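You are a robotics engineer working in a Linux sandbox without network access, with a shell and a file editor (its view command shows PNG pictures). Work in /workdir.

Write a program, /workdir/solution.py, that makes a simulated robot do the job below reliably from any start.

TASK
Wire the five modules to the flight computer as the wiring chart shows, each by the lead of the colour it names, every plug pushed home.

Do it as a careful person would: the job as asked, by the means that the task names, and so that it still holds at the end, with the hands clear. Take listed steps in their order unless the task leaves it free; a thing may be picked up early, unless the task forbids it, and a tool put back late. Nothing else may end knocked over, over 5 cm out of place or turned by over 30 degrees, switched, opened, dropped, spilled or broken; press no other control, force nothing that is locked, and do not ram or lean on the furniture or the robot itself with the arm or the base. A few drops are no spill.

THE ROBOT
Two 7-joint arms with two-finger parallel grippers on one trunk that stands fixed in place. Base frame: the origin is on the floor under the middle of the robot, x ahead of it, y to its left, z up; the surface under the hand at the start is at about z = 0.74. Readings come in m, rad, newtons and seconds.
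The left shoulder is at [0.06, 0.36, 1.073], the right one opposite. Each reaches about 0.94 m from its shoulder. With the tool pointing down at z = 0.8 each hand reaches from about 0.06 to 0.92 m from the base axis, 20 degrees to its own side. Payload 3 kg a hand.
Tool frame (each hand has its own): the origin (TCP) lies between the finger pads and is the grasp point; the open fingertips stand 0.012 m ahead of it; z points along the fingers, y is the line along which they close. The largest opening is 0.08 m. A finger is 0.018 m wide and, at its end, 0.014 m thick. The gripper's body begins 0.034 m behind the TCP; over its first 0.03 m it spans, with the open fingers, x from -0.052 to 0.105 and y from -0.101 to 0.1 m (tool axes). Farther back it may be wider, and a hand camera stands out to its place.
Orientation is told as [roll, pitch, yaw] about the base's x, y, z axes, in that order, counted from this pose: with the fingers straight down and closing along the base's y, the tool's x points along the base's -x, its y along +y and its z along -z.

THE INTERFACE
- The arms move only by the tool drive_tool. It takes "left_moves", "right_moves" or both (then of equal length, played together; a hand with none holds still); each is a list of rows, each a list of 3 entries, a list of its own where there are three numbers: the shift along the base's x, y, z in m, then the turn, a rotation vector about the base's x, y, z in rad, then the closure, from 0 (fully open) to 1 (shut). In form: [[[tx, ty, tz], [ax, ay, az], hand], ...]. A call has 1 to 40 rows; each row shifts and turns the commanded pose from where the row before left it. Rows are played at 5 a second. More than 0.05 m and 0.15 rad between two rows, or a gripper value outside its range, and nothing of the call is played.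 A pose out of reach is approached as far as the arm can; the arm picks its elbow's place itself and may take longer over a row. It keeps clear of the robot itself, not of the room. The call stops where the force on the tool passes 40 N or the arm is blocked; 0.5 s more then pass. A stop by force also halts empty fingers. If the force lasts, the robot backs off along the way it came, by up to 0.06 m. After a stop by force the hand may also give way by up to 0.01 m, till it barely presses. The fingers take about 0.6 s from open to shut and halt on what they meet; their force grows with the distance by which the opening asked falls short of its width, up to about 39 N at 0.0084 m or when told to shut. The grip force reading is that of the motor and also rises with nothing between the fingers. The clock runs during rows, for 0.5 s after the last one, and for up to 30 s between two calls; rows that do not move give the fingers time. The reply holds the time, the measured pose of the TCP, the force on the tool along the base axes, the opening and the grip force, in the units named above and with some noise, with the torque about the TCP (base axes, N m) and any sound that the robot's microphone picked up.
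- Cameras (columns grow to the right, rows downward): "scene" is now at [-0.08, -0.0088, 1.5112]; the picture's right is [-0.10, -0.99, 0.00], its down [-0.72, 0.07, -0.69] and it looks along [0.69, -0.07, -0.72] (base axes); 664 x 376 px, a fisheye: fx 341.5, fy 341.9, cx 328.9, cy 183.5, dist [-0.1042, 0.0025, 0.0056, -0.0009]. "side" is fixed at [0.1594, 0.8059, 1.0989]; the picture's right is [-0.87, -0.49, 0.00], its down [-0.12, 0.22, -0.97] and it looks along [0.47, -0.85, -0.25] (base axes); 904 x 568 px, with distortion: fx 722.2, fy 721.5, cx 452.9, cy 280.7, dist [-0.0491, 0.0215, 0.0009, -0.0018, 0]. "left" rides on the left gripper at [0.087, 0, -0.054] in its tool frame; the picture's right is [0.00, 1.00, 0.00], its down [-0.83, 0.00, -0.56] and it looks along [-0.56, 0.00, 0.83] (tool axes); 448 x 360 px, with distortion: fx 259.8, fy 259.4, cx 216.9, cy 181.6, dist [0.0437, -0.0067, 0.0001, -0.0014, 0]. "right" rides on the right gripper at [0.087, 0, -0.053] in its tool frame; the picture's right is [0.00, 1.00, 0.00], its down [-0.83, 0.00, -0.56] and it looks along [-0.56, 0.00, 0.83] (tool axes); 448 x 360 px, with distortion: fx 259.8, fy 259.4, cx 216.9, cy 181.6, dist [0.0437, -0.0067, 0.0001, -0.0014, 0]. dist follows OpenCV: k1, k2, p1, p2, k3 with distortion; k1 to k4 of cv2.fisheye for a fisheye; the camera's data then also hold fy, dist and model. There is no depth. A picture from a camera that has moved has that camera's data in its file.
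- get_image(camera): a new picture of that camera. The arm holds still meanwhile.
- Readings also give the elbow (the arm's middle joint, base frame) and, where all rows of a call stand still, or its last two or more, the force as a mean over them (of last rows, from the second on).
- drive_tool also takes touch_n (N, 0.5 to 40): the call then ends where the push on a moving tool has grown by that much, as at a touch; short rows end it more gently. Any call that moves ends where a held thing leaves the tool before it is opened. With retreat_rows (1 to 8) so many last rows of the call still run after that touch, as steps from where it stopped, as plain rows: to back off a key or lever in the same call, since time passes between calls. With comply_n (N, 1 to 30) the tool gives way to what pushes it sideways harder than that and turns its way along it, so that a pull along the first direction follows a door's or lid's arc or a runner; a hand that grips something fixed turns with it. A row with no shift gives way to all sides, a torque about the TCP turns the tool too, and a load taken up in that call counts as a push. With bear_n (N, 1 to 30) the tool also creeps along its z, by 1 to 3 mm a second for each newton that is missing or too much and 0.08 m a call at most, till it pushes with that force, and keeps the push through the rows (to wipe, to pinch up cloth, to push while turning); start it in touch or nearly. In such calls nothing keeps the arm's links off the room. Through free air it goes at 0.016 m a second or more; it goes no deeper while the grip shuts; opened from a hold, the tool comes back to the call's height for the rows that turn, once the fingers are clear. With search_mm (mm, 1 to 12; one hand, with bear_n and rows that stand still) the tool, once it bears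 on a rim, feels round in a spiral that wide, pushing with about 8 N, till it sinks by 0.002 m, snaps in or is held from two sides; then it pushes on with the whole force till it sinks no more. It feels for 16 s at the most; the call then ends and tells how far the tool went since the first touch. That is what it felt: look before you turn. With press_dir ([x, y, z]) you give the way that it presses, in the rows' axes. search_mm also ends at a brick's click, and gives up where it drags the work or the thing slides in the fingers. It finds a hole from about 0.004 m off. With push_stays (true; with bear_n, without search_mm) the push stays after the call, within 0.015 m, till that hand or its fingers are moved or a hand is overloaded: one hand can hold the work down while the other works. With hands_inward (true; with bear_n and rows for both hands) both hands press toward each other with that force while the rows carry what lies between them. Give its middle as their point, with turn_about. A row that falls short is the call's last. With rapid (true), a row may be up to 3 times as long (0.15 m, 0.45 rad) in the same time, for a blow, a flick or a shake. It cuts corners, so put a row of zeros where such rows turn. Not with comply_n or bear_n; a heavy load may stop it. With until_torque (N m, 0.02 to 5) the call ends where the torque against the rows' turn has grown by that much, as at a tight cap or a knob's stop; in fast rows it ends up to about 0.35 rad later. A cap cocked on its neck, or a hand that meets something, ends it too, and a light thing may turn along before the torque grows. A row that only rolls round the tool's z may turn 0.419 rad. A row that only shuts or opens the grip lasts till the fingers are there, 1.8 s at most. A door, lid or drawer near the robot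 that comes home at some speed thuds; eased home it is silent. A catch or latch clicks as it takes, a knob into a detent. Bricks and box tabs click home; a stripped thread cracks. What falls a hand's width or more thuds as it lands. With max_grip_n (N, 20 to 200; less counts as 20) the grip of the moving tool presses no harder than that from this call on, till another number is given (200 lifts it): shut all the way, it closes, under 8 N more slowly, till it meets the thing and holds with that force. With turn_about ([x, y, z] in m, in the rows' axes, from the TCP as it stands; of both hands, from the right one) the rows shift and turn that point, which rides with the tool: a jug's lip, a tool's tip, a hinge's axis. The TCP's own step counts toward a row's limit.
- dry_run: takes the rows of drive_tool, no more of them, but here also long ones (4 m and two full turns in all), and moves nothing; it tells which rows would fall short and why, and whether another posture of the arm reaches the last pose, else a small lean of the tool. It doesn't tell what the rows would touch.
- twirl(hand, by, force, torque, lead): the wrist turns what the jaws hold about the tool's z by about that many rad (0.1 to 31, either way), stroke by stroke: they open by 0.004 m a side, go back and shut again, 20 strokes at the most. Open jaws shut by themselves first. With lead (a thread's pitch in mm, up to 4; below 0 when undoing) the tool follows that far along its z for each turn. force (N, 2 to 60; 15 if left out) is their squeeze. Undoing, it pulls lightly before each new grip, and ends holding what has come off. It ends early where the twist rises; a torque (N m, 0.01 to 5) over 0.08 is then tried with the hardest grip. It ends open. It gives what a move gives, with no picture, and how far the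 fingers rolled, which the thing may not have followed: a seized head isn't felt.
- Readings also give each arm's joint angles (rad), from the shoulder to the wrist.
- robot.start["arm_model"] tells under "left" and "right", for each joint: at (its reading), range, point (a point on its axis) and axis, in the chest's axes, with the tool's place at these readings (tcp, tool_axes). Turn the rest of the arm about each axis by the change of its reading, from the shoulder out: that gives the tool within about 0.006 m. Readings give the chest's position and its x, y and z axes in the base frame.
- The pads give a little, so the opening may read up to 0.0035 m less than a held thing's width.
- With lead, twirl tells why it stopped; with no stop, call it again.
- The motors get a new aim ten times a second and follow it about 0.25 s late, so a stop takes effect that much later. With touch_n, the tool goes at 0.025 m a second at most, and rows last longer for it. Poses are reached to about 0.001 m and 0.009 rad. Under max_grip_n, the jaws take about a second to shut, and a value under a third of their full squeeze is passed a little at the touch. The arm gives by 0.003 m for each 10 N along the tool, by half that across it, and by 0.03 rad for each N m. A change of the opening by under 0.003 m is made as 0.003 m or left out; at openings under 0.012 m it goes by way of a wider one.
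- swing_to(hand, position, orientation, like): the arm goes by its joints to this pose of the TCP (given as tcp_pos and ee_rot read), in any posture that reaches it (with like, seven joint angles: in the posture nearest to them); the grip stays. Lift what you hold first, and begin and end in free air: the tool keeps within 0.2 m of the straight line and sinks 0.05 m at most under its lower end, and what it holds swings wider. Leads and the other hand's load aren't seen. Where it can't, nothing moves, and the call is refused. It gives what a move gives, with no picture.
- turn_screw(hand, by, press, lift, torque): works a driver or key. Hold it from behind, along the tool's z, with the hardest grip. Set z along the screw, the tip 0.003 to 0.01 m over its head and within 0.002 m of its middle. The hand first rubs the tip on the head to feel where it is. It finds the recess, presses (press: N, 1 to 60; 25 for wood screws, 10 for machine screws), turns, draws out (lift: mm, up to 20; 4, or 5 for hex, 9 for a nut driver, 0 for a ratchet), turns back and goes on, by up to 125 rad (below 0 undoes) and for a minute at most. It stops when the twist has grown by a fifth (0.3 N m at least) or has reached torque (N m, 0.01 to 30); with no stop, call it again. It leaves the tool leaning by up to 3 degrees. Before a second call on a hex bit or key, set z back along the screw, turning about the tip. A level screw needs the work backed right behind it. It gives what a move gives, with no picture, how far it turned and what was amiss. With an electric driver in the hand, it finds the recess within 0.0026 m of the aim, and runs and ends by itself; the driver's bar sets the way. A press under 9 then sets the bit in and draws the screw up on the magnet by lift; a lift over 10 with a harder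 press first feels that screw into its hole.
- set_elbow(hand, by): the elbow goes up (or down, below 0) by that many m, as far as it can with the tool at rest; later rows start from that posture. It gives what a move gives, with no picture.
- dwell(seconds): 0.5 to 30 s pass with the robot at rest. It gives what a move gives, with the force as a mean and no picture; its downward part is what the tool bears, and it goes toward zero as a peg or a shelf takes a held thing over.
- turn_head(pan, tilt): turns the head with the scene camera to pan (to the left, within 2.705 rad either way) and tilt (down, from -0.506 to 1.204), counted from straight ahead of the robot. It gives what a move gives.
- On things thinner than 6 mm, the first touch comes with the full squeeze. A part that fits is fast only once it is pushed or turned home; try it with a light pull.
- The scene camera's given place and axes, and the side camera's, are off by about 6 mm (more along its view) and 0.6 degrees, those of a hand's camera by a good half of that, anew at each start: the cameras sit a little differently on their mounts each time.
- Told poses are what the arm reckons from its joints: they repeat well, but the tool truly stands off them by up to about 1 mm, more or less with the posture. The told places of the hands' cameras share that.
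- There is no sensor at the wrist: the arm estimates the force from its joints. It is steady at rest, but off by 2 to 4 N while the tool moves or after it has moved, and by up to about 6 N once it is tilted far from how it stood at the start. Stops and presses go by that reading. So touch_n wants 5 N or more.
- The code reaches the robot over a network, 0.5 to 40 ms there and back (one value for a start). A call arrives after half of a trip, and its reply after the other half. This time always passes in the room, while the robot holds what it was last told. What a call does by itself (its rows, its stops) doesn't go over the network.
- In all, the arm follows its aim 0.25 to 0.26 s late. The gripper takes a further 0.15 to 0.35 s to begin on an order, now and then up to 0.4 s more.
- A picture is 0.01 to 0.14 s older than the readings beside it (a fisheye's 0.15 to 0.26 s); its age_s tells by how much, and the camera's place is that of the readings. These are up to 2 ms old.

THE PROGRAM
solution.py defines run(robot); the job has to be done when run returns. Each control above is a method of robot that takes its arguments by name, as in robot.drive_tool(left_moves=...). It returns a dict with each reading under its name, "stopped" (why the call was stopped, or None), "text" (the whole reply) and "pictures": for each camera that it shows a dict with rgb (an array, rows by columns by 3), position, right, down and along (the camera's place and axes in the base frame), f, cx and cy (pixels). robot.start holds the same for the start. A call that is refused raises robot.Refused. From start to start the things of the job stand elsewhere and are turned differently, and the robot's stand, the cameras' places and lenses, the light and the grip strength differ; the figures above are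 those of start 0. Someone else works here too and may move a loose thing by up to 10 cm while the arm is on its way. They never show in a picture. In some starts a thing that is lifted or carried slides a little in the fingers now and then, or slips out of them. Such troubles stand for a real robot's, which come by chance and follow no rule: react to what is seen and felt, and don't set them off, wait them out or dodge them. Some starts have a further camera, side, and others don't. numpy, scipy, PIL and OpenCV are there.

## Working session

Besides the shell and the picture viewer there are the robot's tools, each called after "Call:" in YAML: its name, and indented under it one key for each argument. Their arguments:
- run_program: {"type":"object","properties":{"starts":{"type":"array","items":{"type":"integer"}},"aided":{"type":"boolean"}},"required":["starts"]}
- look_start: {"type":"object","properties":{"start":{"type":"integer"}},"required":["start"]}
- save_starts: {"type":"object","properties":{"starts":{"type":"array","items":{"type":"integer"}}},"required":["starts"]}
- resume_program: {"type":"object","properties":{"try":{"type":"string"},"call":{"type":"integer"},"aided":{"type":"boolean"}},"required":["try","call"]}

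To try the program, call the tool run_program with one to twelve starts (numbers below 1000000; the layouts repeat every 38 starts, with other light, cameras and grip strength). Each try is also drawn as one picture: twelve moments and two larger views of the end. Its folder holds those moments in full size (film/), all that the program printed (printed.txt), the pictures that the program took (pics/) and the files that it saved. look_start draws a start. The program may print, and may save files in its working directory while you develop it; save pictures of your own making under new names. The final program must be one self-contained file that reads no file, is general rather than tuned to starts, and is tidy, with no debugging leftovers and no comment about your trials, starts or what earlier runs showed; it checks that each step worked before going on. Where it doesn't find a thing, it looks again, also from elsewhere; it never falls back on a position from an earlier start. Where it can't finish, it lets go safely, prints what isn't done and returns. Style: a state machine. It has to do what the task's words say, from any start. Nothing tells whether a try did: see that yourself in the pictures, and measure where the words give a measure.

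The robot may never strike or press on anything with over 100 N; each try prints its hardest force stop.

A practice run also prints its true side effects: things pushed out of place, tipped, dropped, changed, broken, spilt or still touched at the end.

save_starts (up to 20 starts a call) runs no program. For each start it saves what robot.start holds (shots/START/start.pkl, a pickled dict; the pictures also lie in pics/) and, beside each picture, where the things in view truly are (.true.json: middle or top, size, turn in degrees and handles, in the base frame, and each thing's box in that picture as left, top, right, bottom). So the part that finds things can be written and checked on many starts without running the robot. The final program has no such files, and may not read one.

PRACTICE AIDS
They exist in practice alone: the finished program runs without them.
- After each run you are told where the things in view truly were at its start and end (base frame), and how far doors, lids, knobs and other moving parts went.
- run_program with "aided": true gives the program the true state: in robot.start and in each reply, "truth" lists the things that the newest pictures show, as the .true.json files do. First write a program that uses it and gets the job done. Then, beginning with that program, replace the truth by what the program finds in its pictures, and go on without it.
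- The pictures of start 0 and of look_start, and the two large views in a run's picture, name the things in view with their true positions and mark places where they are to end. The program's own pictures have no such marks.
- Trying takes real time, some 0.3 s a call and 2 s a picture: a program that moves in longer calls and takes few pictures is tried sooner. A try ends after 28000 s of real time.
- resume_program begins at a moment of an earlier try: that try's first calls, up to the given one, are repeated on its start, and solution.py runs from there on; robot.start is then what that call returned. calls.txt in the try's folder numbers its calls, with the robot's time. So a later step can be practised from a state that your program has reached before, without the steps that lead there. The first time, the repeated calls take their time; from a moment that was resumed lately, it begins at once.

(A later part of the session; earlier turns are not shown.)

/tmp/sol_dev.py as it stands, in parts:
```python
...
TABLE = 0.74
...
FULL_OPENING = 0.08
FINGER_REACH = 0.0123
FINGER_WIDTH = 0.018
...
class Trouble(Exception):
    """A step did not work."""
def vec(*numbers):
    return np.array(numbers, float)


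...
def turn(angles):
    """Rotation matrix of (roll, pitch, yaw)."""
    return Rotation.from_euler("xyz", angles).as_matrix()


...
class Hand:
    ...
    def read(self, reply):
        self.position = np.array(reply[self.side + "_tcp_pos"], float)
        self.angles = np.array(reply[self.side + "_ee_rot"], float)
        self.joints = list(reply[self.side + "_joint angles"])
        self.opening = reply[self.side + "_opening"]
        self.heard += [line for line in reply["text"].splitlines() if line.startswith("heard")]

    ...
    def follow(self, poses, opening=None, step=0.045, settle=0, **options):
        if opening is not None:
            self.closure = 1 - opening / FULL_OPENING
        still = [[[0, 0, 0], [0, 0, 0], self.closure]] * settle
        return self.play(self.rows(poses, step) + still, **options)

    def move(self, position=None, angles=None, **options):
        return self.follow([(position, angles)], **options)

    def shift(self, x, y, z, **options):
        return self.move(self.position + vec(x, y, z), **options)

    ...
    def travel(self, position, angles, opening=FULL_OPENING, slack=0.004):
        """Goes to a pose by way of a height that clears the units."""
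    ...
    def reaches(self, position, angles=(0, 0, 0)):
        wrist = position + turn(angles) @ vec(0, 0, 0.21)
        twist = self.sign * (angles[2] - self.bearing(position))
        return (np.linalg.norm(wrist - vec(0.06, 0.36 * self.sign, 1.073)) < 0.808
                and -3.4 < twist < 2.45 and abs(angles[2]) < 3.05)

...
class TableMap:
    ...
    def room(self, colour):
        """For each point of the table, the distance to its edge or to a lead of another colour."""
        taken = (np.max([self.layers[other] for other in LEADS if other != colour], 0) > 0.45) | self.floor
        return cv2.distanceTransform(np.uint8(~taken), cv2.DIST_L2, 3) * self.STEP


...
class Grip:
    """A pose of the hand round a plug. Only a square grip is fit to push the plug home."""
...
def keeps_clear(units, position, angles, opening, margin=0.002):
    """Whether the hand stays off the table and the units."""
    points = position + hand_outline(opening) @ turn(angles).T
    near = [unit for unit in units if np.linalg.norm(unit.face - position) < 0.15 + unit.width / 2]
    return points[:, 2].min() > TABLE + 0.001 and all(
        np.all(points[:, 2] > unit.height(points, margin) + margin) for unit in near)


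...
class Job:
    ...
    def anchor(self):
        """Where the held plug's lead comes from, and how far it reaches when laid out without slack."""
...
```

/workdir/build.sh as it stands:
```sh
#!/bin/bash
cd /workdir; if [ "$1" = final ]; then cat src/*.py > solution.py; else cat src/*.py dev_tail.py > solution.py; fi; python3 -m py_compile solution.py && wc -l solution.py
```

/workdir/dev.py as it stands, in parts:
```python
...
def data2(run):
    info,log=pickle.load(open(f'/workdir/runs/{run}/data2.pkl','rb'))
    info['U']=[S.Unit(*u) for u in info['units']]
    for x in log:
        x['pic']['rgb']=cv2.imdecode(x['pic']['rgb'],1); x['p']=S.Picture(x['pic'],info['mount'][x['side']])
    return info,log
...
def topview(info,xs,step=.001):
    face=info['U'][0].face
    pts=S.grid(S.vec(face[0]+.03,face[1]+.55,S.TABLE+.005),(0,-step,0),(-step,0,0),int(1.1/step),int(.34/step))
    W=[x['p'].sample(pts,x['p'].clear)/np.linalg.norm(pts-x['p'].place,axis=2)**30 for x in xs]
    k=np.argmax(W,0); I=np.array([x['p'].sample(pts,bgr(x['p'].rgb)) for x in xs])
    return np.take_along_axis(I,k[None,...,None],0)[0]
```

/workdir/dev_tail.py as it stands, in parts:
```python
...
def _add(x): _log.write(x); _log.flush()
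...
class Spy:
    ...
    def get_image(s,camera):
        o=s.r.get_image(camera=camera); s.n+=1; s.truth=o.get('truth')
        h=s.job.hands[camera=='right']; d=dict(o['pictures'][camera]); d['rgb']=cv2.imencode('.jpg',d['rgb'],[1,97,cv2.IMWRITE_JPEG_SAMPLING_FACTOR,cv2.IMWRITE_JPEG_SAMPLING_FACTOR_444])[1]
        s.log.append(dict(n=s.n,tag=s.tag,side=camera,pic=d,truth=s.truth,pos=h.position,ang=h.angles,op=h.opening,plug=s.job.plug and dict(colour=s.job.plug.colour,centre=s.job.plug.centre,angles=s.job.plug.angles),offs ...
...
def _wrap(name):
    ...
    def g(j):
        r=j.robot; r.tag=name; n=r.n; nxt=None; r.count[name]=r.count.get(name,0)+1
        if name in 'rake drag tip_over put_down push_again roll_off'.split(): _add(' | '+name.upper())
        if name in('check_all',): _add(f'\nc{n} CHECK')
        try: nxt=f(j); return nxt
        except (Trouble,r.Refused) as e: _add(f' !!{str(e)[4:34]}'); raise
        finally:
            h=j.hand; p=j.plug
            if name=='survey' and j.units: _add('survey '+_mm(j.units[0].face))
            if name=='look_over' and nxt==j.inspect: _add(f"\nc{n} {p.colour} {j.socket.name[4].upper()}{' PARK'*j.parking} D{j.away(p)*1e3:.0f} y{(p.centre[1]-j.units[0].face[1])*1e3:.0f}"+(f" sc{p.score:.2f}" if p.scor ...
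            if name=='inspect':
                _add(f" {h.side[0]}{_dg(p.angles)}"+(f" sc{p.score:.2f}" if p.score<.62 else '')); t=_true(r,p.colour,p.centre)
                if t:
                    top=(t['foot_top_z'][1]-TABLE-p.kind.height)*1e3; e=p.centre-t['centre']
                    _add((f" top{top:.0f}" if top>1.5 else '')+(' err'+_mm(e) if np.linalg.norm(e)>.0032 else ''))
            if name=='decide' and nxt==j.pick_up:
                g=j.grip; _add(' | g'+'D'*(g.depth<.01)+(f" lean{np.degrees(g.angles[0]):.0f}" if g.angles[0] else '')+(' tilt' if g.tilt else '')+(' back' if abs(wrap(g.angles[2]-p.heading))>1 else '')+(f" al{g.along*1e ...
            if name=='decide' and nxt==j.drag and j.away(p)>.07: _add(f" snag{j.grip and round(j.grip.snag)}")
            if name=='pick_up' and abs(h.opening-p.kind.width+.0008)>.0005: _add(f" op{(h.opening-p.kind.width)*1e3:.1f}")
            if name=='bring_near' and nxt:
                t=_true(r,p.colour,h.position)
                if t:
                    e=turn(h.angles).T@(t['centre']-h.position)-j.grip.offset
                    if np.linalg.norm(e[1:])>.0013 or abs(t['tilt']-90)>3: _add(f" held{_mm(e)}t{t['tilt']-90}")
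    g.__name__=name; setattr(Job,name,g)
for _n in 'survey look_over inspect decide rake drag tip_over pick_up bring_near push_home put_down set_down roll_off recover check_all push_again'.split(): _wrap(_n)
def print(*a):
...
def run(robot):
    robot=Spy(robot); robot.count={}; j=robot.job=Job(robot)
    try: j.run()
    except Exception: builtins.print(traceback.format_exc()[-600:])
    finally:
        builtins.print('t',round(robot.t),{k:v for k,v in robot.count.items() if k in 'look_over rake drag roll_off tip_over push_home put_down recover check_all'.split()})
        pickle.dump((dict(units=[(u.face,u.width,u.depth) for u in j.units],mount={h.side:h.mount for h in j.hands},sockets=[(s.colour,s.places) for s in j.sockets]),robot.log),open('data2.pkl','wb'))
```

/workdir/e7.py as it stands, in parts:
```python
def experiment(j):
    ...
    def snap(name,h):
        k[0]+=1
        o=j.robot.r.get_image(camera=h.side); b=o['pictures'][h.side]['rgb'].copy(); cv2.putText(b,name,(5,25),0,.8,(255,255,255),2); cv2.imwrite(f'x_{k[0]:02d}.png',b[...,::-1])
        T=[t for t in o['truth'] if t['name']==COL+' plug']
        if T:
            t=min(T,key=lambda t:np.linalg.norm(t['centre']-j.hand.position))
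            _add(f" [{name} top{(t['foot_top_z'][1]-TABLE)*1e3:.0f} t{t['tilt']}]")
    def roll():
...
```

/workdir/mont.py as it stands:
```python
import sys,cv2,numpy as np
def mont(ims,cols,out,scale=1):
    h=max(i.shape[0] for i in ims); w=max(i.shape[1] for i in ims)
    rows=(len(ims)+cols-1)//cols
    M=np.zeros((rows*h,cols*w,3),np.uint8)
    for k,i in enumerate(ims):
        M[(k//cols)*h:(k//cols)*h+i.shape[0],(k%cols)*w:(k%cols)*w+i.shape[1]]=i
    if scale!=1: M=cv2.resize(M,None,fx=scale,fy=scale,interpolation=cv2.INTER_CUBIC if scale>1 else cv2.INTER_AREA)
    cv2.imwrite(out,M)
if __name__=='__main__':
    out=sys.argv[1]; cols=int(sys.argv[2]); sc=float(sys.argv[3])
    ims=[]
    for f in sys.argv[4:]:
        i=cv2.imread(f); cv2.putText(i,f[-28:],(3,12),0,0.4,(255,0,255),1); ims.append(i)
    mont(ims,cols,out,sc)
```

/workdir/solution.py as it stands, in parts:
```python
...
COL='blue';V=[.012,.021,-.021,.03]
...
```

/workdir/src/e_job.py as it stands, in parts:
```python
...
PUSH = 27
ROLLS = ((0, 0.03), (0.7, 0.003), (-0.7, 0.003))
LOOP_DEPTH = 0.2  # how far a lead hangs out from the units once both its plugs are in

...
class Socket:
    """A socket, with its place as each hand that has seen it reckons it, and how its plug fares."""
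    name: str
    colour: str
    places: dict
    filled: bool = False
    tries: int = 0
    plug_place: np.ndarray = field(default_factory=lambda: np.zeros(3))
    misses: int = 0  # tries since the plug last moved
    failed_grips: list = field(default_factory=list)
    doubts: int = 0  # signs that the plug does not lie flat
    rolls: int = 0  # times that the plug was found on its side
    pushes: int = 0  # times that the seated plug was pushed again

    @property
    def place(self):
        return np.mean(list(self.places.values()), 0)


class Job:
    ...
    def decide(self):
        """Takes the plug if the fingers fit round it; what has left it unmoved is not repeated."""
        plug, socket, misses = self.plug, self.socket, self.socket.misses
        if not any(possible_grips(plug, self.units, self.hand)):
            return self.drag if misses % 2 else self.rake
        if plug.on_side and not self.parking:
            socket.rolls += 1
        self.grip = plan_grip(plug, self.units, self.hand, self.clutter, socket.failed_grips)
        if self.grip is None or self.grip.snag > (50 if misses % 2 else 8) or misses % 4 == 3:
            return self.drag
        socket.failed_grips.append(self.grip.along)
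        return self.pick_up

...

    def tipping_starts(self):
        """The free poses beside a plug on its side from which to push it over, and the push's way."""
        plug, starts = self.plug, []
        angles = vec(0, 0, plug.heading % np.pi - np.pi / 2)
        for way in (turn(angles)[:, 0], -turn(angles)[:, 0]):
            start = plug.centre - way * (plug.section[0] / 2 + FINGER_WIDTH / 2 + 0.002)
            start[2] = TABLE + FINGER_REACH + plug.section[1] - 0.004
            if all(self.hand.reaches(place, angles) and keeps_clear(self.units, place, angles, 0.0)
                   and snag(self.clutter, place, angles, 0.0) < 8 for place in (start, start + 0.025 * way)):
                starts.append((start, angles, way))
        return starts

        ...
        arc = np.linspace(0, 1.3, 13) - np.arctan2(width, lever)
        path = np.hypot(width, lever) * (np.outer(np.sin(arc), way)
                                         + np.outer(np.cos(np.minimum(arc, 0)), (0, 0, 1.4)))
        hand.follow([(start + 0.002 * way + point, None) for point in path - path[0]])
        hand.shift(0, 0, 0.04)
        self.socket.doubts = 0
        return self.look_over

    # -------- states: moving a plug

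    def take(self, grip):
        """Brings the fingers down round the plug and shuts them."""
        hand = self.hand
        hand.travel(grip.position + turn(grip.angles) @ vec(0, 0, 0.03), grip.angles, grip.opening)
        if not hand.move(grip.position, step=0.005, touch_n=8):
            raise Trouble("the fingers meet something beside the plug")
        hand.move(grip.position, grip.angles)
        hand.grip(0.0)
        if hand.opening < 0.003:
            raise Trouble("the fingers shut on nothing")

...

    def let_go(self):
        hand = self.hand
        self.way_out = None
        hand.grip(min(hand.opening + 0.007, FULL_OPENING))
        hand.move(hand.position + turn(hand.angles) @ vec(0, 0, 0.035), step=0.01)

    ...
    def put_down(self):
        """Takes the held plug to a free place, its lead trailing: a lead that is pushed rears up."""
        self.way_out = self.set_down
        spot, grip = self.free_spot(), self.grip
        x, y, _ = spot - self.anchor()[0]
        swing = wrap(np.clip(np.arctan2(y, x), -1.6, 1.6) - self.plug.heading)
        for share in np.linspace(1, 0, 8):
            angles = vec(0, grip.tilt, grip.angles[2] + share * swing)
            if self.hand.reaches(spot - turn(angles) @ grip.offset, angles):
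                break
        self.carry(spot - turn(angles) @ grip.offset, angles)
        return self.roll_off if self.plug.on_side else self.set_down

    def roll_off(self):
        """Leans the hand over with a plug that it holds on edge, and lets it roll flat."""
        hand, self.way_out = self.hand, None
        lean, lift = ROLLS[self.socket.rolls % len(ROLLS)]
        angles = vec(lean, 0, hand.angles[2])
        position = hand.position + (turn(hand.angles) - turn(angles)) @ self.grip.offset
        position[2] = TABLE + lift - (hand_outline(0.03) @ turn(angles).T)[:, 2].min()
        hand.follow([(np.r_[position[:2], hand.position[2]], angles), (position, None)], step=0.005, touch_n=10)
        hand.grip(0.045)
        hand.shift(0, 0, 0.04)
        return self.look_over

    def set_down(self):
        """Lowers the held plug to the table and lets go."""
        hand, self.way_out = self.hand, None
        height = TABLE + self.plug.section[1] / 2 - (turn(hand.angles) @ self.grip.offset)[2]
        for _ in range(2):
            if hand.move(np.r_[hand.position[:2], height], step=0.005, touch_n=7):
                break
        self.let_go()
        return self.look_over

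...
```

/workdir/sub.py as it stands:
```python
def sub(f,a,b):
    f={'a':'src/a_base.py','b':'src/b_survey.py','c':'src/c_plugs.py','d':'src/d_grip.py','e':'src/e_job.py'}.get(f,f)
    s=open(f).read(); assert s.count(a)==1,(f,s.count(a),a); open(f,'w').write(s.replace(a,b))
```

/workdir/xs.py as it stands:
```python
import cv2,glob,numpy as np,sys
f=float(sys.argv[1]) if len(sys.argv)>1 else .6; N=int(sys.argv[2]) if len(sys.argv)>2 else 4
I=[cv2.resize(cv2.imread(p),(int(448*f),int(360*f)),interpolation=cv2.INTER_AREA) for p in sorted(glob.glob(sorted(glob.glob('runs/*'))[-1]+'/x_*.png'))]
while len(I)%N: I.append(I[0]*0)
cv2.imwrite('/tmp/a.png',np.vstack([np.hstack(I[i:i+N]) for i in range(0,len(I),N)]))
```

View /tmp/a.png

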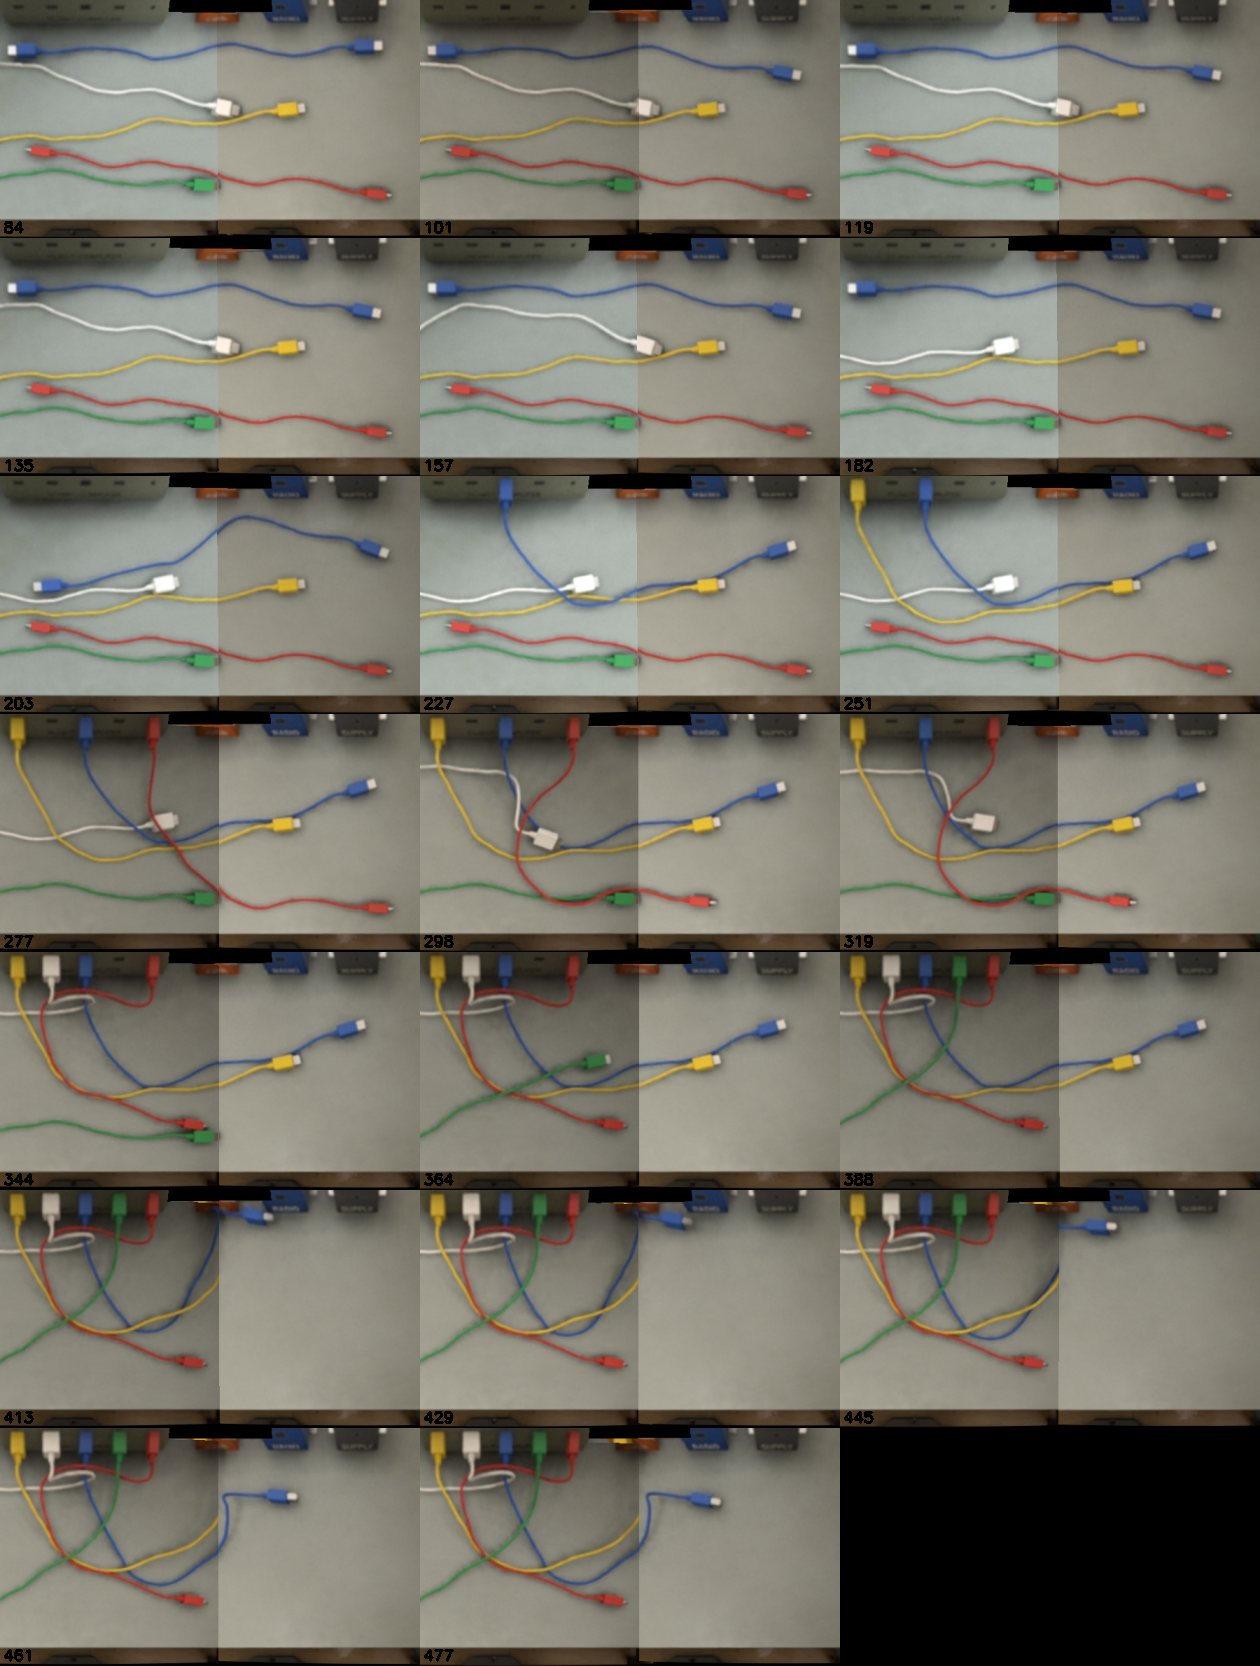

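```bash
cd /workdir && cp -r src src_v3 && python3 - <<'E'
import re
p='src/e_job.py'; s=open(p).read()
a=s.index('    def tipping_starts(self):'); b=s.index('    # -------- states: moving a plug')
s=s[:a]+'''    def cable_grip(self):
        """A grip on the plug's cable, a hand's length behind it and clear of other leads, or None."""
        hand, plug, table = self.hand, self.plug, self.table
        layer = cv2.blur(table.layers[plug.colour], (3, 3))
        distance = np.linalg.norm(table.points - plug.centre, axis=2)
        fit = (layer > 0.4) & (abs(distance - DANGLE_LENGTH) < 0.025) & (table.points[..., 0] < self.face - 0.06)
        merit = np.minimum(table.room(plug.colour), 0.03) + 0.02 * layer - 0.2 * abs(distance - DANGLE_LENGTH)
        for point in table.points[fit][np.argsort(-merit[fit])][:200:5]:
            position, (x, y, _) = np.r_[point[:2], TABLE + FINGER_REACH + 0.0012], plug.centre - point
            angles = vec(0, 0, np.arctan2(y, x))
            if hand.reaches(position, angles) and keeps_clear(self.units, position, angles, 0.026):
                return Grip(position, angles, 0.026, np.zeros(3))
        return None

    def dangle(self):
        """Lets a plug that lay on its side hang by its cable, so that it turns back, and lays it down."""
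        hand, grip = self.hand, self.grip
        self.socket.laid_out, self.socket.doubts = False, 0
        self.take(grip, least=0.0012)
        ahead = turn(grip.angles)[:, 0]
        if hand.move(grip.position + vec(0, 0, DANGLE_LENGTH + 0.02) + 0.02 * ahead, step=0.005, touch_n=7):
            hand.follow([], settle=10)
        way = turn((0, 0, grip.angles[2] + LANDINGS[self.socket.tries % len(LANDINGS)]))[:, 0]
        high, low = hand.position, np.r_[hand.position[:2], grip.position[2] + 0.006]
        hand.follow([(low + (high - low) * np.cos(arc) - 0.07 * np.sin(arc) ** 2 * way, None)
                     for arc in np.linspace(0.3, np.pi / 2, 6)], step=0.005, touch_n=10)
        self.let_go(0.025)
        return self.look_over

'''+s[b:]
a=s.index('    def roll_off(self):'); b=s.index('    def set_down(self):')
s=s[:a]+s[b:]
s=s.replace('return self.roll_off if self.plug.on_side else self.set_down','self.socket.laid_out = True\n        return self.set_down')
s=s.replace("ROLLS = ((0, 0.03), (0.7, 0.003), (-0.7, 0.003))\n","DANGLE_LENGTH = 0.13\nLANDINGS = (0,)\n")
s=s.replace("    rolls: int = 0  # times that the plug was found on its side\n","    laid_out: bool = False  # whether the plug was put down with its lead trailing\n")
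s=s.replace("""        if plug.on_side and not self.parking:
            socket.rolls += 1
""","""        if plug.on_side and socket.laid_out and not self.parking:
            self.grip = self.cable_grip()
            if self.grip:
                return self.dangle
""")
s=s.replace('''    def take(self, grip):''','''    def take(self, grip, least=0.003):''').replace('''        if hand.opening < 0.003:
            raise Trouble("the fingers shut on nothing")''','''        if hand.opening < least:
            raise Trouble("the fingers shut on nothing")''')
s=s.replace('''    def let_go(self):
        hand = self.hand
        self.way_out = None
        hand.grip(min(hand.opening + 0.007, FULL_OPENING))''','''    def let_go(self, gap=0.007):
        hand = self.hand
        self.way_out = None
        hand.grip(min(hand.opening + gap, FULL_OPENING))''')
open(p,'w').write(s)
p='dev_tail.py'; s=open(p).read()
s=s.replace('roll_off tip_over','dangle').replace('tip_over put_down push_again roll_off','dangle put_down push_again').replace('drag tip_over pick_up','drag dangle pick_up').replace('set_down roll_off','set_down')
open(p,'w').write(s)
E
grep -n "roll_off\|tip_over" dev_tail.py src/*.py
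cat > e8.py <<'E'
def experiment(j):
    global MOST_ERRANDS
    MOST_ERRANDS=N; j.check_all=lambda:None
    def ch(es):
        e=[e for e in es if e[0].colour==COL]
        if not e: raise KeyError('done')
        return e[0],False
    j.choose=ch
E
python3 exp.py 026_start12 496 "COL='blue';N=9
$(cat e8.py)"
```

```text
(no output)
```

Call:
resume_program:
  try: "026_start12"
  call: 496
  aided: true

```text
start 12: the program ran to its end; ended at 1324 s after 190 calls; force stops 0; side effects: none; picture: runs/036_start12/film.png
truly, at the start (base frame, m): white lead middle [0.607, 0.022, 0.743]; white plug middle [0.654, 0.259, 0.746], turned -11.0 degrees; white plug middle [0.561, -0.214, 0.746], turned 169.0 degrees; green lead middle [0.467, 0.058, 0.743]; green plug middle [0.482, 0.297, 0.746], turned -4.0 degrees; green plug middle [0.451, -0.183, 0.746], turned 176.0 degrees; yellow lead middle [0.531, -0.068, 0.743]; yellow plug middle [0.504, 0.171, 0.746], turned 7.0 degrees; yellow plug middle [0.558, -0.306, 0.746], turned -173.0 degrees; blue lead middle [0.644, -0.174, 0.743]; blue plug middle [0.64, 0.069, 0.747], turned 1.0 degrees; blue plug middle [0.647, -0.416, 0.747], turned -179.0 degrees; red lead middle [0.469, -0.193, 0.743]; red plug middle [0.498, 0.046, 0.746], turned -7.0 degrees; red plug middle [0.439, -0.432, 0.746], turned 173.0 degrees; wiring chart middle [0.851, -0.018, 0.885], turned -89.0 degrees
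truly, at the end (base frame, m): white lead middle [0.632, 0.107, 0.756]; white plug middle [0.67, 0.285, 0.774], turned -90.0 degrees; white plug middle [0.67, 0.029, 0.775], turned -89.0 degrees; green lead middle [0.523, 0.073, 0.753]; green plug middle [0.481, 0.297, 0.746], turned 5.0 degrees; green plug middle [0.67, -0.059, 0.775], turned -90.0 degrees; yellow lead middle [0.563, -0.068, 0.755]; yellow plug middle [0.67, 0.073, 0.774], turned -90.0 degrees; yellow plug middle [0.67, -0.204, 0.774], turned -91.0 degrees; blue lead middle [0.55, -0.187, 0.756]; blue plug middle [0.67, -0.017, 0.774], turned -84.0 degrees; blue plug middle [0.546, -0.379, 0.748], turned -49.0 degrees; red lead middle [0.569, -0.03, 0.758]; red plug middle [0.671, -0.102, 0.774], turned -92.0 degrees; red plug middle [0.465, -0.161, 0.746], turned 170.0 degrees
Not done: the red lead is not plugged into its module; the blue lead is not plugged into its module; the green lead is not plugged into its module
t 1324 {'look_over': 10, 'put_down': 5, 'dangle': 4}

c0 blue M D141 y-364 r(-88 1 -117) | gD op-1.5 | PUT_DOWN ~
c21 blue M D139 y-361 r(-87 1 -119) | DANGLE ~
c43 blue M D160 y-299 r(-1 2 -143) sc0.62 top3 | gD back op-1.5 | PUT_DOWN ~
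c64 blue M D139 y-362 r(-86 1 -120) | DANGLE <Tz160.8> ~
c85 blue M D176 y-299 r(-24 -4 -145) sc0.61 top5 | gD back op-1.5 | PUT_DOWN <Tz19.0>
c107 blue M D138 y-364 r(-89 2 -114) | DANGLE <Tz132.3>
c127 blue M D169 y-304 r(-88 0 -127) | gD op-1.5 | PUT_DOWN <Tz16.2> ~
c148 blue M D138 y-364 r(-90 3 -110) | DANGLE <Tz124.0> ~
c169 blue M D166 y-307 r(-88 1 -118) | gD op-1.8 | PUT_DOWN
Not done: the red lead is not plugged into its module; the blue lead is not plugged into its module; the green lead is not plugged into its module
```

```bash
cd /workdir
cat > e9.py <<'E'
def experiment(j):
    global MOST_ERRANDS
    MOST_ERRANDS=2; j.check_all=lambda:None
    j.choose=lambda es:(next(e for e in es if e[0].colour==COL),False)
    de=j.decide; st=[0]; k=[0]
    def snap(name,h=None):
        k[0]+=1
        h=h or j.hand; o=j.robot.r.get_image(camera=h.side); b=o['pictures'][h.side]['rgb'].copy(); cv2.putText(b,name,(5,25),0,.8,(255,255,255),2); cv2.imwrite(f'x_{k[0]:02d}.png',b[...,::-1])
    def lay():
        h=j.hand; an=j.anchor()[0]; o=j.hands[0]
        d=vec(*DIR,0); d/=np.linalg.norm(d); yaw=np.arctan2(d[1],d[0])
        def at(s,z): q=an+d*s; q[2]=TABLE+z; return q
        h.move(at(.39,.03),(0,0,yaw),step=.01); snap('slack')
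        o.travel(vec(.5,-.1,.95),(0,-.3,-1.57),slack=.1); snap('slack',o)
        for T in (1,30,90):
            h.move(at(.43,.03),step=.01); h.move(at(.48,.03),step=.003,touch_n=5); _add(f' r{np.linalg.norm((h.position-an)[:2]):.3f}')
            for _ in range(max(1,T//30)): r=j.robot.dwell(seconds=min(T,30))
            _add(str(r['right_contact_force'])); snap(f'taut{T}')
            if T==1: snap('taut',o)
            h.move(at(.39,.03),step=.01); snap(f'slack{T}'); snap('',o)
        return j.set_down
    j.put_down=lay
    def dec():
        st[0]+=1
        return de if st[0]==1 else None
    j.decide=dec
E
python3 exp.py 026_start12 496 "COL='blue';DIR=(-.1,-.35)
$(cat e9.py)"
```

```text
(no output)
```

Call:
resume_program:
  try: "026_start12"
  call: 496
  aided: true

```text
start 12: the program ran to its end; ended at 1135 s after 63 calls; force stops 0; side effects: none; picture: runs/037_start12/film.png
truly, at the start (base frame, m): white lead middle [0.607, 0.022, 0.743]; white plug middle [0.654, 0.259, 0.746], turned -11.0 degrees; white plug middle [0.561, -0.214, 0.746], turned 169.0 degrees; green lead middle [0.467, 0.058, 0.743]; green plug middle [0.482, 0.297, 0.746], turned -4.0 degrees; green plug middle [0.451, -0.183, 0.746], turned 176.0 degrees; yellow lead middle [0.531, -0.068, 0.743]; yellow plug middle [0.504, 0.171, 0.746], turned 7.0 degrees; yellow plug middle [0.558, -0.306, 0.746], turned -173.0 degrees; blue lead middle [0.644, -0.174, 0.743]; blue plug middle [0.64, 0.069, 0.747], turned 1.0 degrees; blue plug middle [0.647, -0.416, 0.747], turned -179.0 degrees; red lead middle [0.469, -0.193, 0.743]; red plug middle [0.498, 0.046, 0.746], turned -7.0 degrees; red plug middle [0.439, -0.432, 0.746], turned 173.0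 degrees; wiring chart middle [0.851, -0.018, 0.885], turned -89.0 degrees
truly, at the end (base frame, m): white lead middle [0.632, 0.107, 0.756]; white plug middle [0.67, 0.285, 0.774], turned -90.0 degrees; white plug middle [0.67, 0.029, 0.775], turned -89.0 degrees; green lead middle [0.517, 0.082, 0.75]; green plug middle [0.481, 0.306, 0.746], turned -10.0 degrees; green plug middle [0.67, -0.059, 0.774], turned -90.0 degrees; yellow lead middle [0.564, -0.068, 0.755]; yellow plug middle [0.67, 0.073, 0.774], turned -90.0 degrees; yellow plug middle [0.67, -0.205, 0.774], turned -90.0 degrees; blue lead middle [0.538, -0.177, 0.751]; blue plug middle [0.67, -0.017, 0.773], turned -84.0 degrees; blue plug middle [0.516, -0.396, 0.748], turned 155.0 degrees; red lead middle [0.57, -0.033, 0.758]; red plug middle [0.671, -0.102, 0.774], turned -92.0 degrees; red plug middle [0.469, -0.168, 0.746], turned 170.0 degrees
Not done: the red lead is not plugged into its module; the blue lead is not plugged into its module; the green lead is not plugged into its module
t 1135 {'look_over': 2}

c0 blue M D141 y-364 r(-88 1 -117) | gD op-1.8 <Tz30.2> r0.462[2.4, 4.7, 0.6] <Tz30.0> r0.462[0.8, 2.3, 1.0] <Tz30.6> r0.464[0.2, 1.1, 0.0] <Tz16.4> ~
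c32 blue M D168 y-380 r(89 1 -108)
Not done: the red lead is not plugged into its module; the blue lead is not plugged into its module; the green lead is not plugged into its module
```

```bash
cd /workdir && python3 xs.py .7 4
```

```text
(no output)
```

View /tmp/a.png

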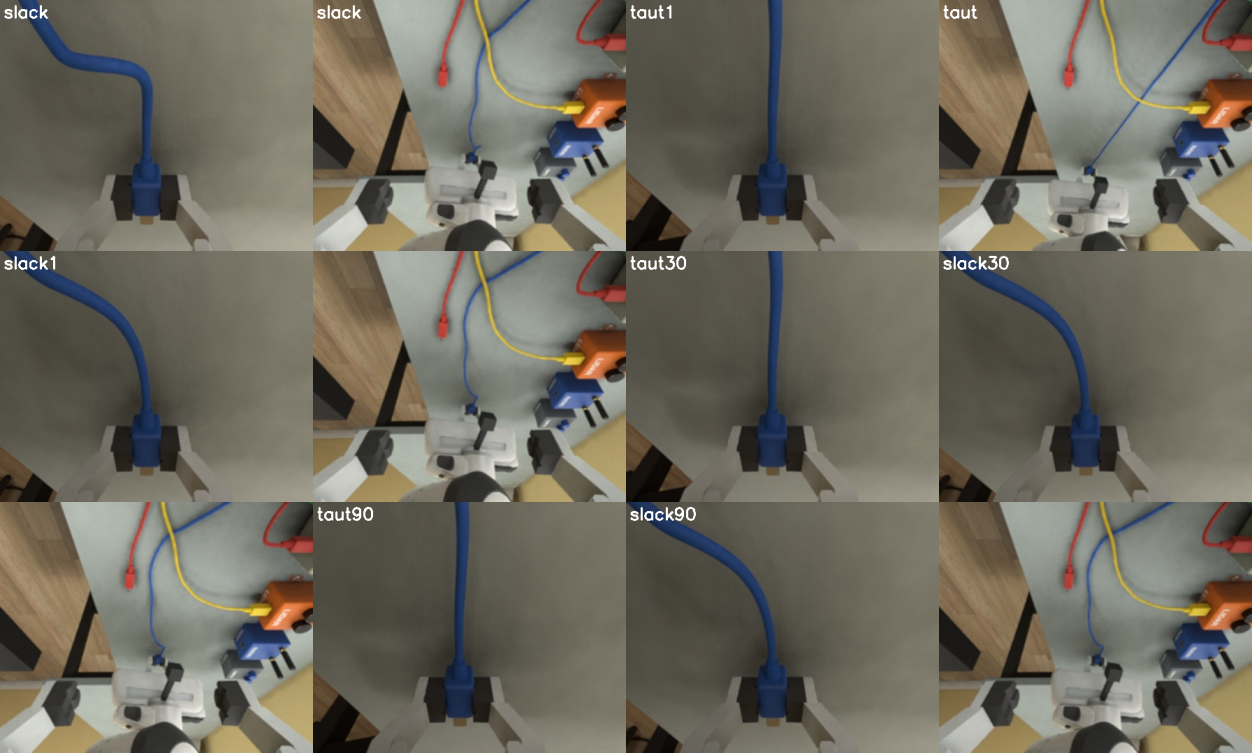

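```bash
cd /workdir
python3 - <<'E'
from dev import *
I=[]
for run in ('037_start12','031_start12','034_start12'):
    info,log=data2(run); L=[x for x in log if x['tag']=='look_over']
    for i in range(0,len(L)-2,3):
        t=topview(info,L[i:i+3])[:,620:1040].copy(); cv2.putText(t,run[:3]+' '+str(L[i]['n']),(3,t.shape[0]-6),0,.5,(0,0,0),2); I.append(cv2.resize(t,None,fx=.7,fy=.7,interpolation=cv2.INTER_AREA))
I=[I[k] for k in (0,1,3,4,6,7)]
cv2.imwrite('/tmp/a.png',np.vstack([np.hstack(I[:3]),np.hstack(I[3:])]))
E
```

```text
(no output)
```

View /tmp/a.png

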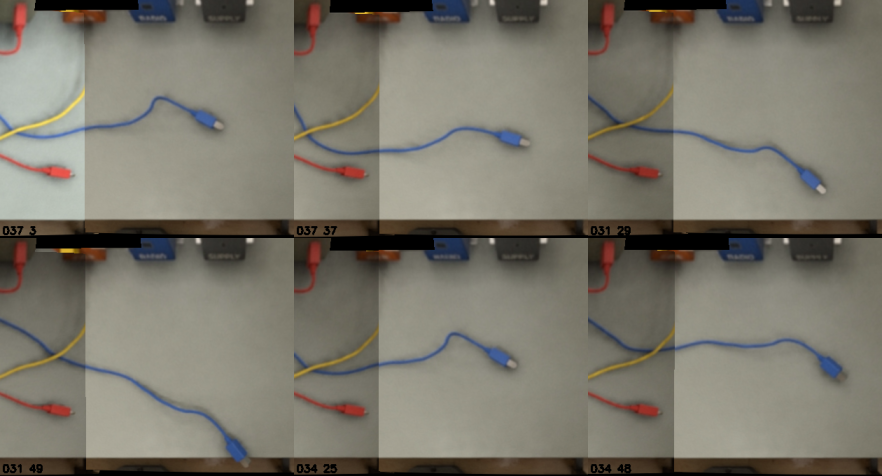

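```bash
cd /workdir
cat > e10.py <<'E'
def experiment(j):
    global MOST_ERRANDS
    MOST_ERRANDS=len(V)+1; j.check_all=lambda:None
    j.choose=lambda es:(next(e for e in es if e[0].colour==COL),False)
    de=j.decide; k=[0]
    def snap(name,h=None):
        k[0]+=1
        h=h or j.hand; o=j.robot.r.get_image(camera=h.side); b=o['pictures'][h.side]['rgb'].copy(); cv2.putText(b,name,(5,25),0,.8,(255,255,255),2); cv2.imwrite(f'x_{k[0]:02d}.png',b[...,::-1])
        T=[t for t in o['truth'] if t['name']==COL+' plug']
        if T:
            t=min(T,key=lambda t:np.linalg.norm(t['centre']-j.hand.position))
            _add(f" [{name} top{(t['foot_top_z'][1]-TABLE)*1e3:.0f} t{t['tilt']}]")
    def lay():
        h=j.hand; an=j.anchor()[0]; pitch=V.pop(0)
        d=vec(*DIR,0); d/=np.linalg.norm(d); yaw=np.arctan2(d[1],d[0])
        def at(s,z): q=an+d*s; q[2]=TABLE+z; return q
        h.follow([(np.r_[h.position[:2],TABLE+.09],None),(at(.37,.09),(0,0,yaw)),(None,(0,pitch,yaw))],step=.01)
        h.move(at(.48,.09),step=.004,touch_n=5); _add(f' r{np.linalg.norm((h.position-an)[:2]):.3f}'); snap('taut')
        r=np.linalg.norm((h.position-an)[:2])
        h.follow([(at(r-.02,.09),None),(at(r-.02,.09),(0,0,yaw)),(at(r-.02,.017),None)],step=.01); snap('down')
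        h.grip(.04); snap('open'); h.shift(0,0,.04); snap('up')
        return j.look_over
    j.bring_near=j.put_down=lay
    j.decide=lambda: de if V else None
E
python3 exp.py 026_start12 496 "COL='blue';DIR=(-.1,-.35);V=[1.2,1.2,1.2]
$(cat e10.py)"
```

```text
(no output)
```

Call:
resume_program:
  try: "026_start12"
  call: 496
  aided: true

```text
start 12: the program ran to its end; ended at 1090 s after 90 calls; force stops 0; side effects: none; picture: runs/038_start12/film.png
truly, at the start (base frame, m): white lead middle [0.607, 0.022, 0.743]; white plug middle [0.654, 0.259, 0.746], turned -11.0 degrees; white plug middle [0.561, -0.214, 0.746], turned 169.0 degrees; green lead middle [0.467, 0.058, 0.743]; green plug middle [0.482, 0.297, 0.746], turned -4.0 degrees; green plug middle [0.451, -0.183, 0.746], turned 176.0 degrees; yellow lead middle [0.531, -0.068, 0.743]; yellow plug middle [0.504, 0.171, 0.746], turned 7.0 degrees; yellow plug middle [0.558, -0.306, 0.746], turned -173.0 degrees; blue lead middle [0.644, -0.174, 0.743]; blue plug middle [0.64, 0.069, 0.747], turned 1.0 degrees; blue plug middle [0.647, -0.416, 0.747], turned -179.0 degrees; red lead middle [0.469, -0.193, 0.743]; red plug middle [0.498, 0.046, 0.746], turned -7.0 degrees; red plug middle [0.439, -0.432, 0.746], turned 173.0 degrees; wiring chart middle [0.851, -0.018, 0.885], turned -89.0 degrees
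truly, at the end (base frame, m): white lead middle [0.632, 0.107, 0.756]; white plug middle [0.67, 0.285, 0.774], turned -90.0 degrees; white plug middle [0.67, 0.029, 0.775], turned -89.0 degrees; green lead middle [0.519, 0.079, 0.75]; green plug middle [0.481, 0.304, 0.746], turned -6.0 degrees; green plug middle [0.67, -0.059, 0.775], turned -90.0 degrees; yellow lead middle [0.564, -0.069, 0.754]; yellow plug middle [0.67, 0.073, 0.774], turned -90.0 degrees; yellow plug middle [0.67, -0.205, 0.774], turned -90.0 degrees; blue lead middle [0.559, -0.206, 0.751]; blue plug middle [0.67, -0.017, 0.773], turned -83.0 degrees; blue plug middle [0.507, -0.435, 0.751], turned -118.0 degrees; red lead middle [0.57, -0.032, 0.758]; red plug middle [0.671, -0.102, 0.774], turned -92.0 degrees; red plug middle [0.469, -0.165, 0.746], turned 170.0 degrees
Not done: the red lead is not plugged into its module; the blue lead is not plugged into its module; the green lead is not plugged into its module
t 1090 {'look_over': 4}

c0 blue M D141 y-364 r(-88 1 -117) | gD op-1.8 <Tz89.7> r0.447 [taut top110 t22] [down top17 t89] [open top23 t79] [up top23 t79] ~
c22 blue M D174 y-412 r(-0 11 -119) top8 | gD op-1.8 <Tz89.1> r0.449 [taut top110 t22] [down top18 t90] [open top23 t79] [up top23 t79] ~
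c44 blue M D178 y-415 r(86 8 -117) top8 | gD al-12 op-1.5 <Tz89.5> r0.444 [taut top101 t18] [down top19 t86] [open top25 t76] [up top25 t76]
c66 blue M D177 y-421 r(88 12 -120) top10
Not done: the red lead is not plugged into its module; the blue lead is not plugged into its module; the green lead is not plugged into its module
```

```bash
cd /workdir && python3 xs.py .5 4
```

```text
(no output)
```

View /tmp/a.png

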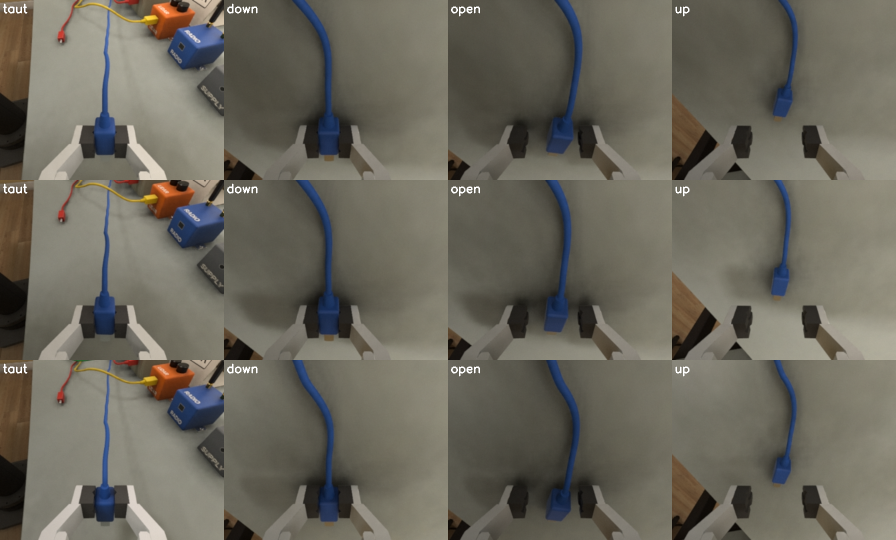

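```bash
cd /workdir
cat > e11.py <<'E'
def experiment(j):
    global MOST_ERRANDS
    MOST_ERRANDS=len(V)+1; j.check_all=lambda:None
    j.choose=lambda es:(next(e for e in es if e[0].colour==COL),False)
    de=j.decide; k=[0]
    def snap(name,h=None):
        k[0]+=1
        h=h or j.hand; o=j.robot.r.get_image(camera=h.side); b=o['pictures'][h.side]['rgb'].copy(); cv2.putText(b,name,(5,25),0,.8,(255,255,255),2); cv2.imwrite(f'x_{k[0]:02d}.png',b[...,::-1])
        T=[t for t in o['truth'] if t['name']==COL+' plug']
        if T:
            t=min(T,key=lambda t:np.linalg.norm(t['centre']-j.hand.position))
            _add(f" [{name} top{(t['foot_top_z'][1]-TABLE)*1e3:.0f} t{t['tilt']}]")
    def roll():
        h=j.hand; p=j.plug; sg,e=V.pop(0); w,hh=p.section
        A=vec(0,0,p.heading%np.pi-np.pi/2); way=sg*turn(A)[:,0]
        q=p.centre+way*(w/2-e+FINGER_WIDTH/2); q[2]+=hh/2+FINGER_REACH
        h.travel(q+vec(0,0,.015),A,0.); h.move(q-vec(0,0,.005),step=.002,touch_n=5)
        b=np.r_[q[:2],h.position[2]-.001]; R=np.hypot(e,hh); a0=-np.arctan2(e,hh)
        P=[b+R*(np.sin(a0+f)-np.sin(a0))*way+vec(0,0,R*(np.cos(a0+f)-np.cos(a0))) for f in np.linspace(0,1.45,12)]
        for i in range(3): h.follow([(x,None) for x in P[4*i:4*i+4]],touch_n=25); snap(f'{sg}:{i}')
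        h.move(h.position+.006*way+vec(0,0,.004)); h.shift(0,0,.04); snap('up')
        return j.look_over
    j.decide=lambda: roll if V else None
E
python3 exp.py 026_start12 496 "COL='blue';V=[(1,.004),(-1,.004),(-1,.004),(1,.004)]
$(cat e11.py)"
```

```text
(no output)
```

Call:
resume_program:
  try: "026_start12"
  call: 496
  aided: true

```text
start 12: the program ran to its end; ended at 1083 s after 109 calls; force stops 0; side effects: none; picture: runs/039_start12/film.png
truly, at the start (base frame, m): white lead middle [0.607, 0.022, 0.743]; white plug middle [0.654, 0.259, 0.746], turned -11.0 degrees; white plug middle [0.561, -0.214, 0.746], turned 169.0 degrees; green lead middle [0.467, 0.058, 0.743]; green plug middle [0.482, 0.297, 0.746], turned -4.0 degrees; green plug middle [0.451, -0.183, 0.746], turned 176.0 degrees; yellow lead middle [0.531, -0.068, 0.743]; yellow plug middle [0.504, 0.171, 0.746], turned 7.0 degrees; yellow plug middle [0.558, -0.306, 0.746], turned -173.0 degrees; blue lead middle [0.644, -0.174, 0.743]; blue plug middle [0.64, 0.069, 0.747], turned 1.0 degrees; blue plug middle [0.647, -0.416, 0.747], turned -179.0 degrees; red lead middle [0.469, -0.193, 0.743]; red plug middle [0.498, 0.046, 0.746], turned -7.0 degrees; red plug middle [0.439, -0.432, 0.746], turned 173.0 degrees; wiring chart middle [0.851, -0.018, 0.885], turned -89.0 degrees
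truly, at the end (base frame, m): white lead middle [0.626, 0.108, 0.756]; white plug middle [0.67, 0.285, 0.774], turned -90.0 degrees; white plug middle [0.67, 0.029, 0.775], turned -90.0 degrees; green lead middle [0.516, 0.082, 0.751]; green plug middle [0.481, 0.306, 0.746], turned -10.0 degrees; green plug middle [0.67, -0.059, 0.774], turned -90.0 degrees; yellow lead middle [0.564, -0.068, 0.754]; yellow plug middle [0.67, 0.073, 0.774], turned -90.0 degrees; yellow plug middle [0.67, -0.205, 0.775], turned -90.0 degrees; blue lead middle [0.568, -0.177, 0.752]; blue plug middle [0.672, -0.015, 0.774], turned -90.0 degrees; blue plug middle [0.534, -0.372, 0.748], turned -56.0 degrees; red lead middle [0.569, -0.032, 0.758]; red plug middle [0.671, -0.102, 0.774], turned -92.0 degrees; red plug middle [0.469, -0.168, 0.746], turned 170.0 degrees
Not done: the red lead is not plugged into its module; the blue lead is not plugged into its module; the green lead is not plugged into its module
t 1083 {'look_over': 5}

c0 blue M D141 y-364 r(-88 1 -117) <Tz28.7> [1:0 top21 t90] [1:1 top16 t90] [1:2 top16 t90] [up top16 t90] ~
c20 blue M D145 y-359 r(-87 0 -141) <Tz28.4> [-1:0 top21 t89] [-1:1 top16 t90] [-1:2 top16 t90] [up top16 t90] ~
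c40 blue M D149 y-356 r(4 0 -140) <Tz28.5> [-1:0 top20 t90] [-1:1 top16 t90] [-1:2 top16 t90] [up top16 t90] ~
c60 blue M D150 y-353 r(-88 0 -133) <Tz28.6> [1:0 top20 t90] [1:1 top16 t90] [1:2 top16 t90] [up top16 t90] ~
c80 blue M D150 y-356 r(2 0 -148) sc0.61
Not done: the red lead is not plugged into its module; the blue lead is not plugged into its module; the green lead is not plugged into its module
```

```bash
cd /workdir && python3 xs.py .5 4
```

```text
(no output)
```

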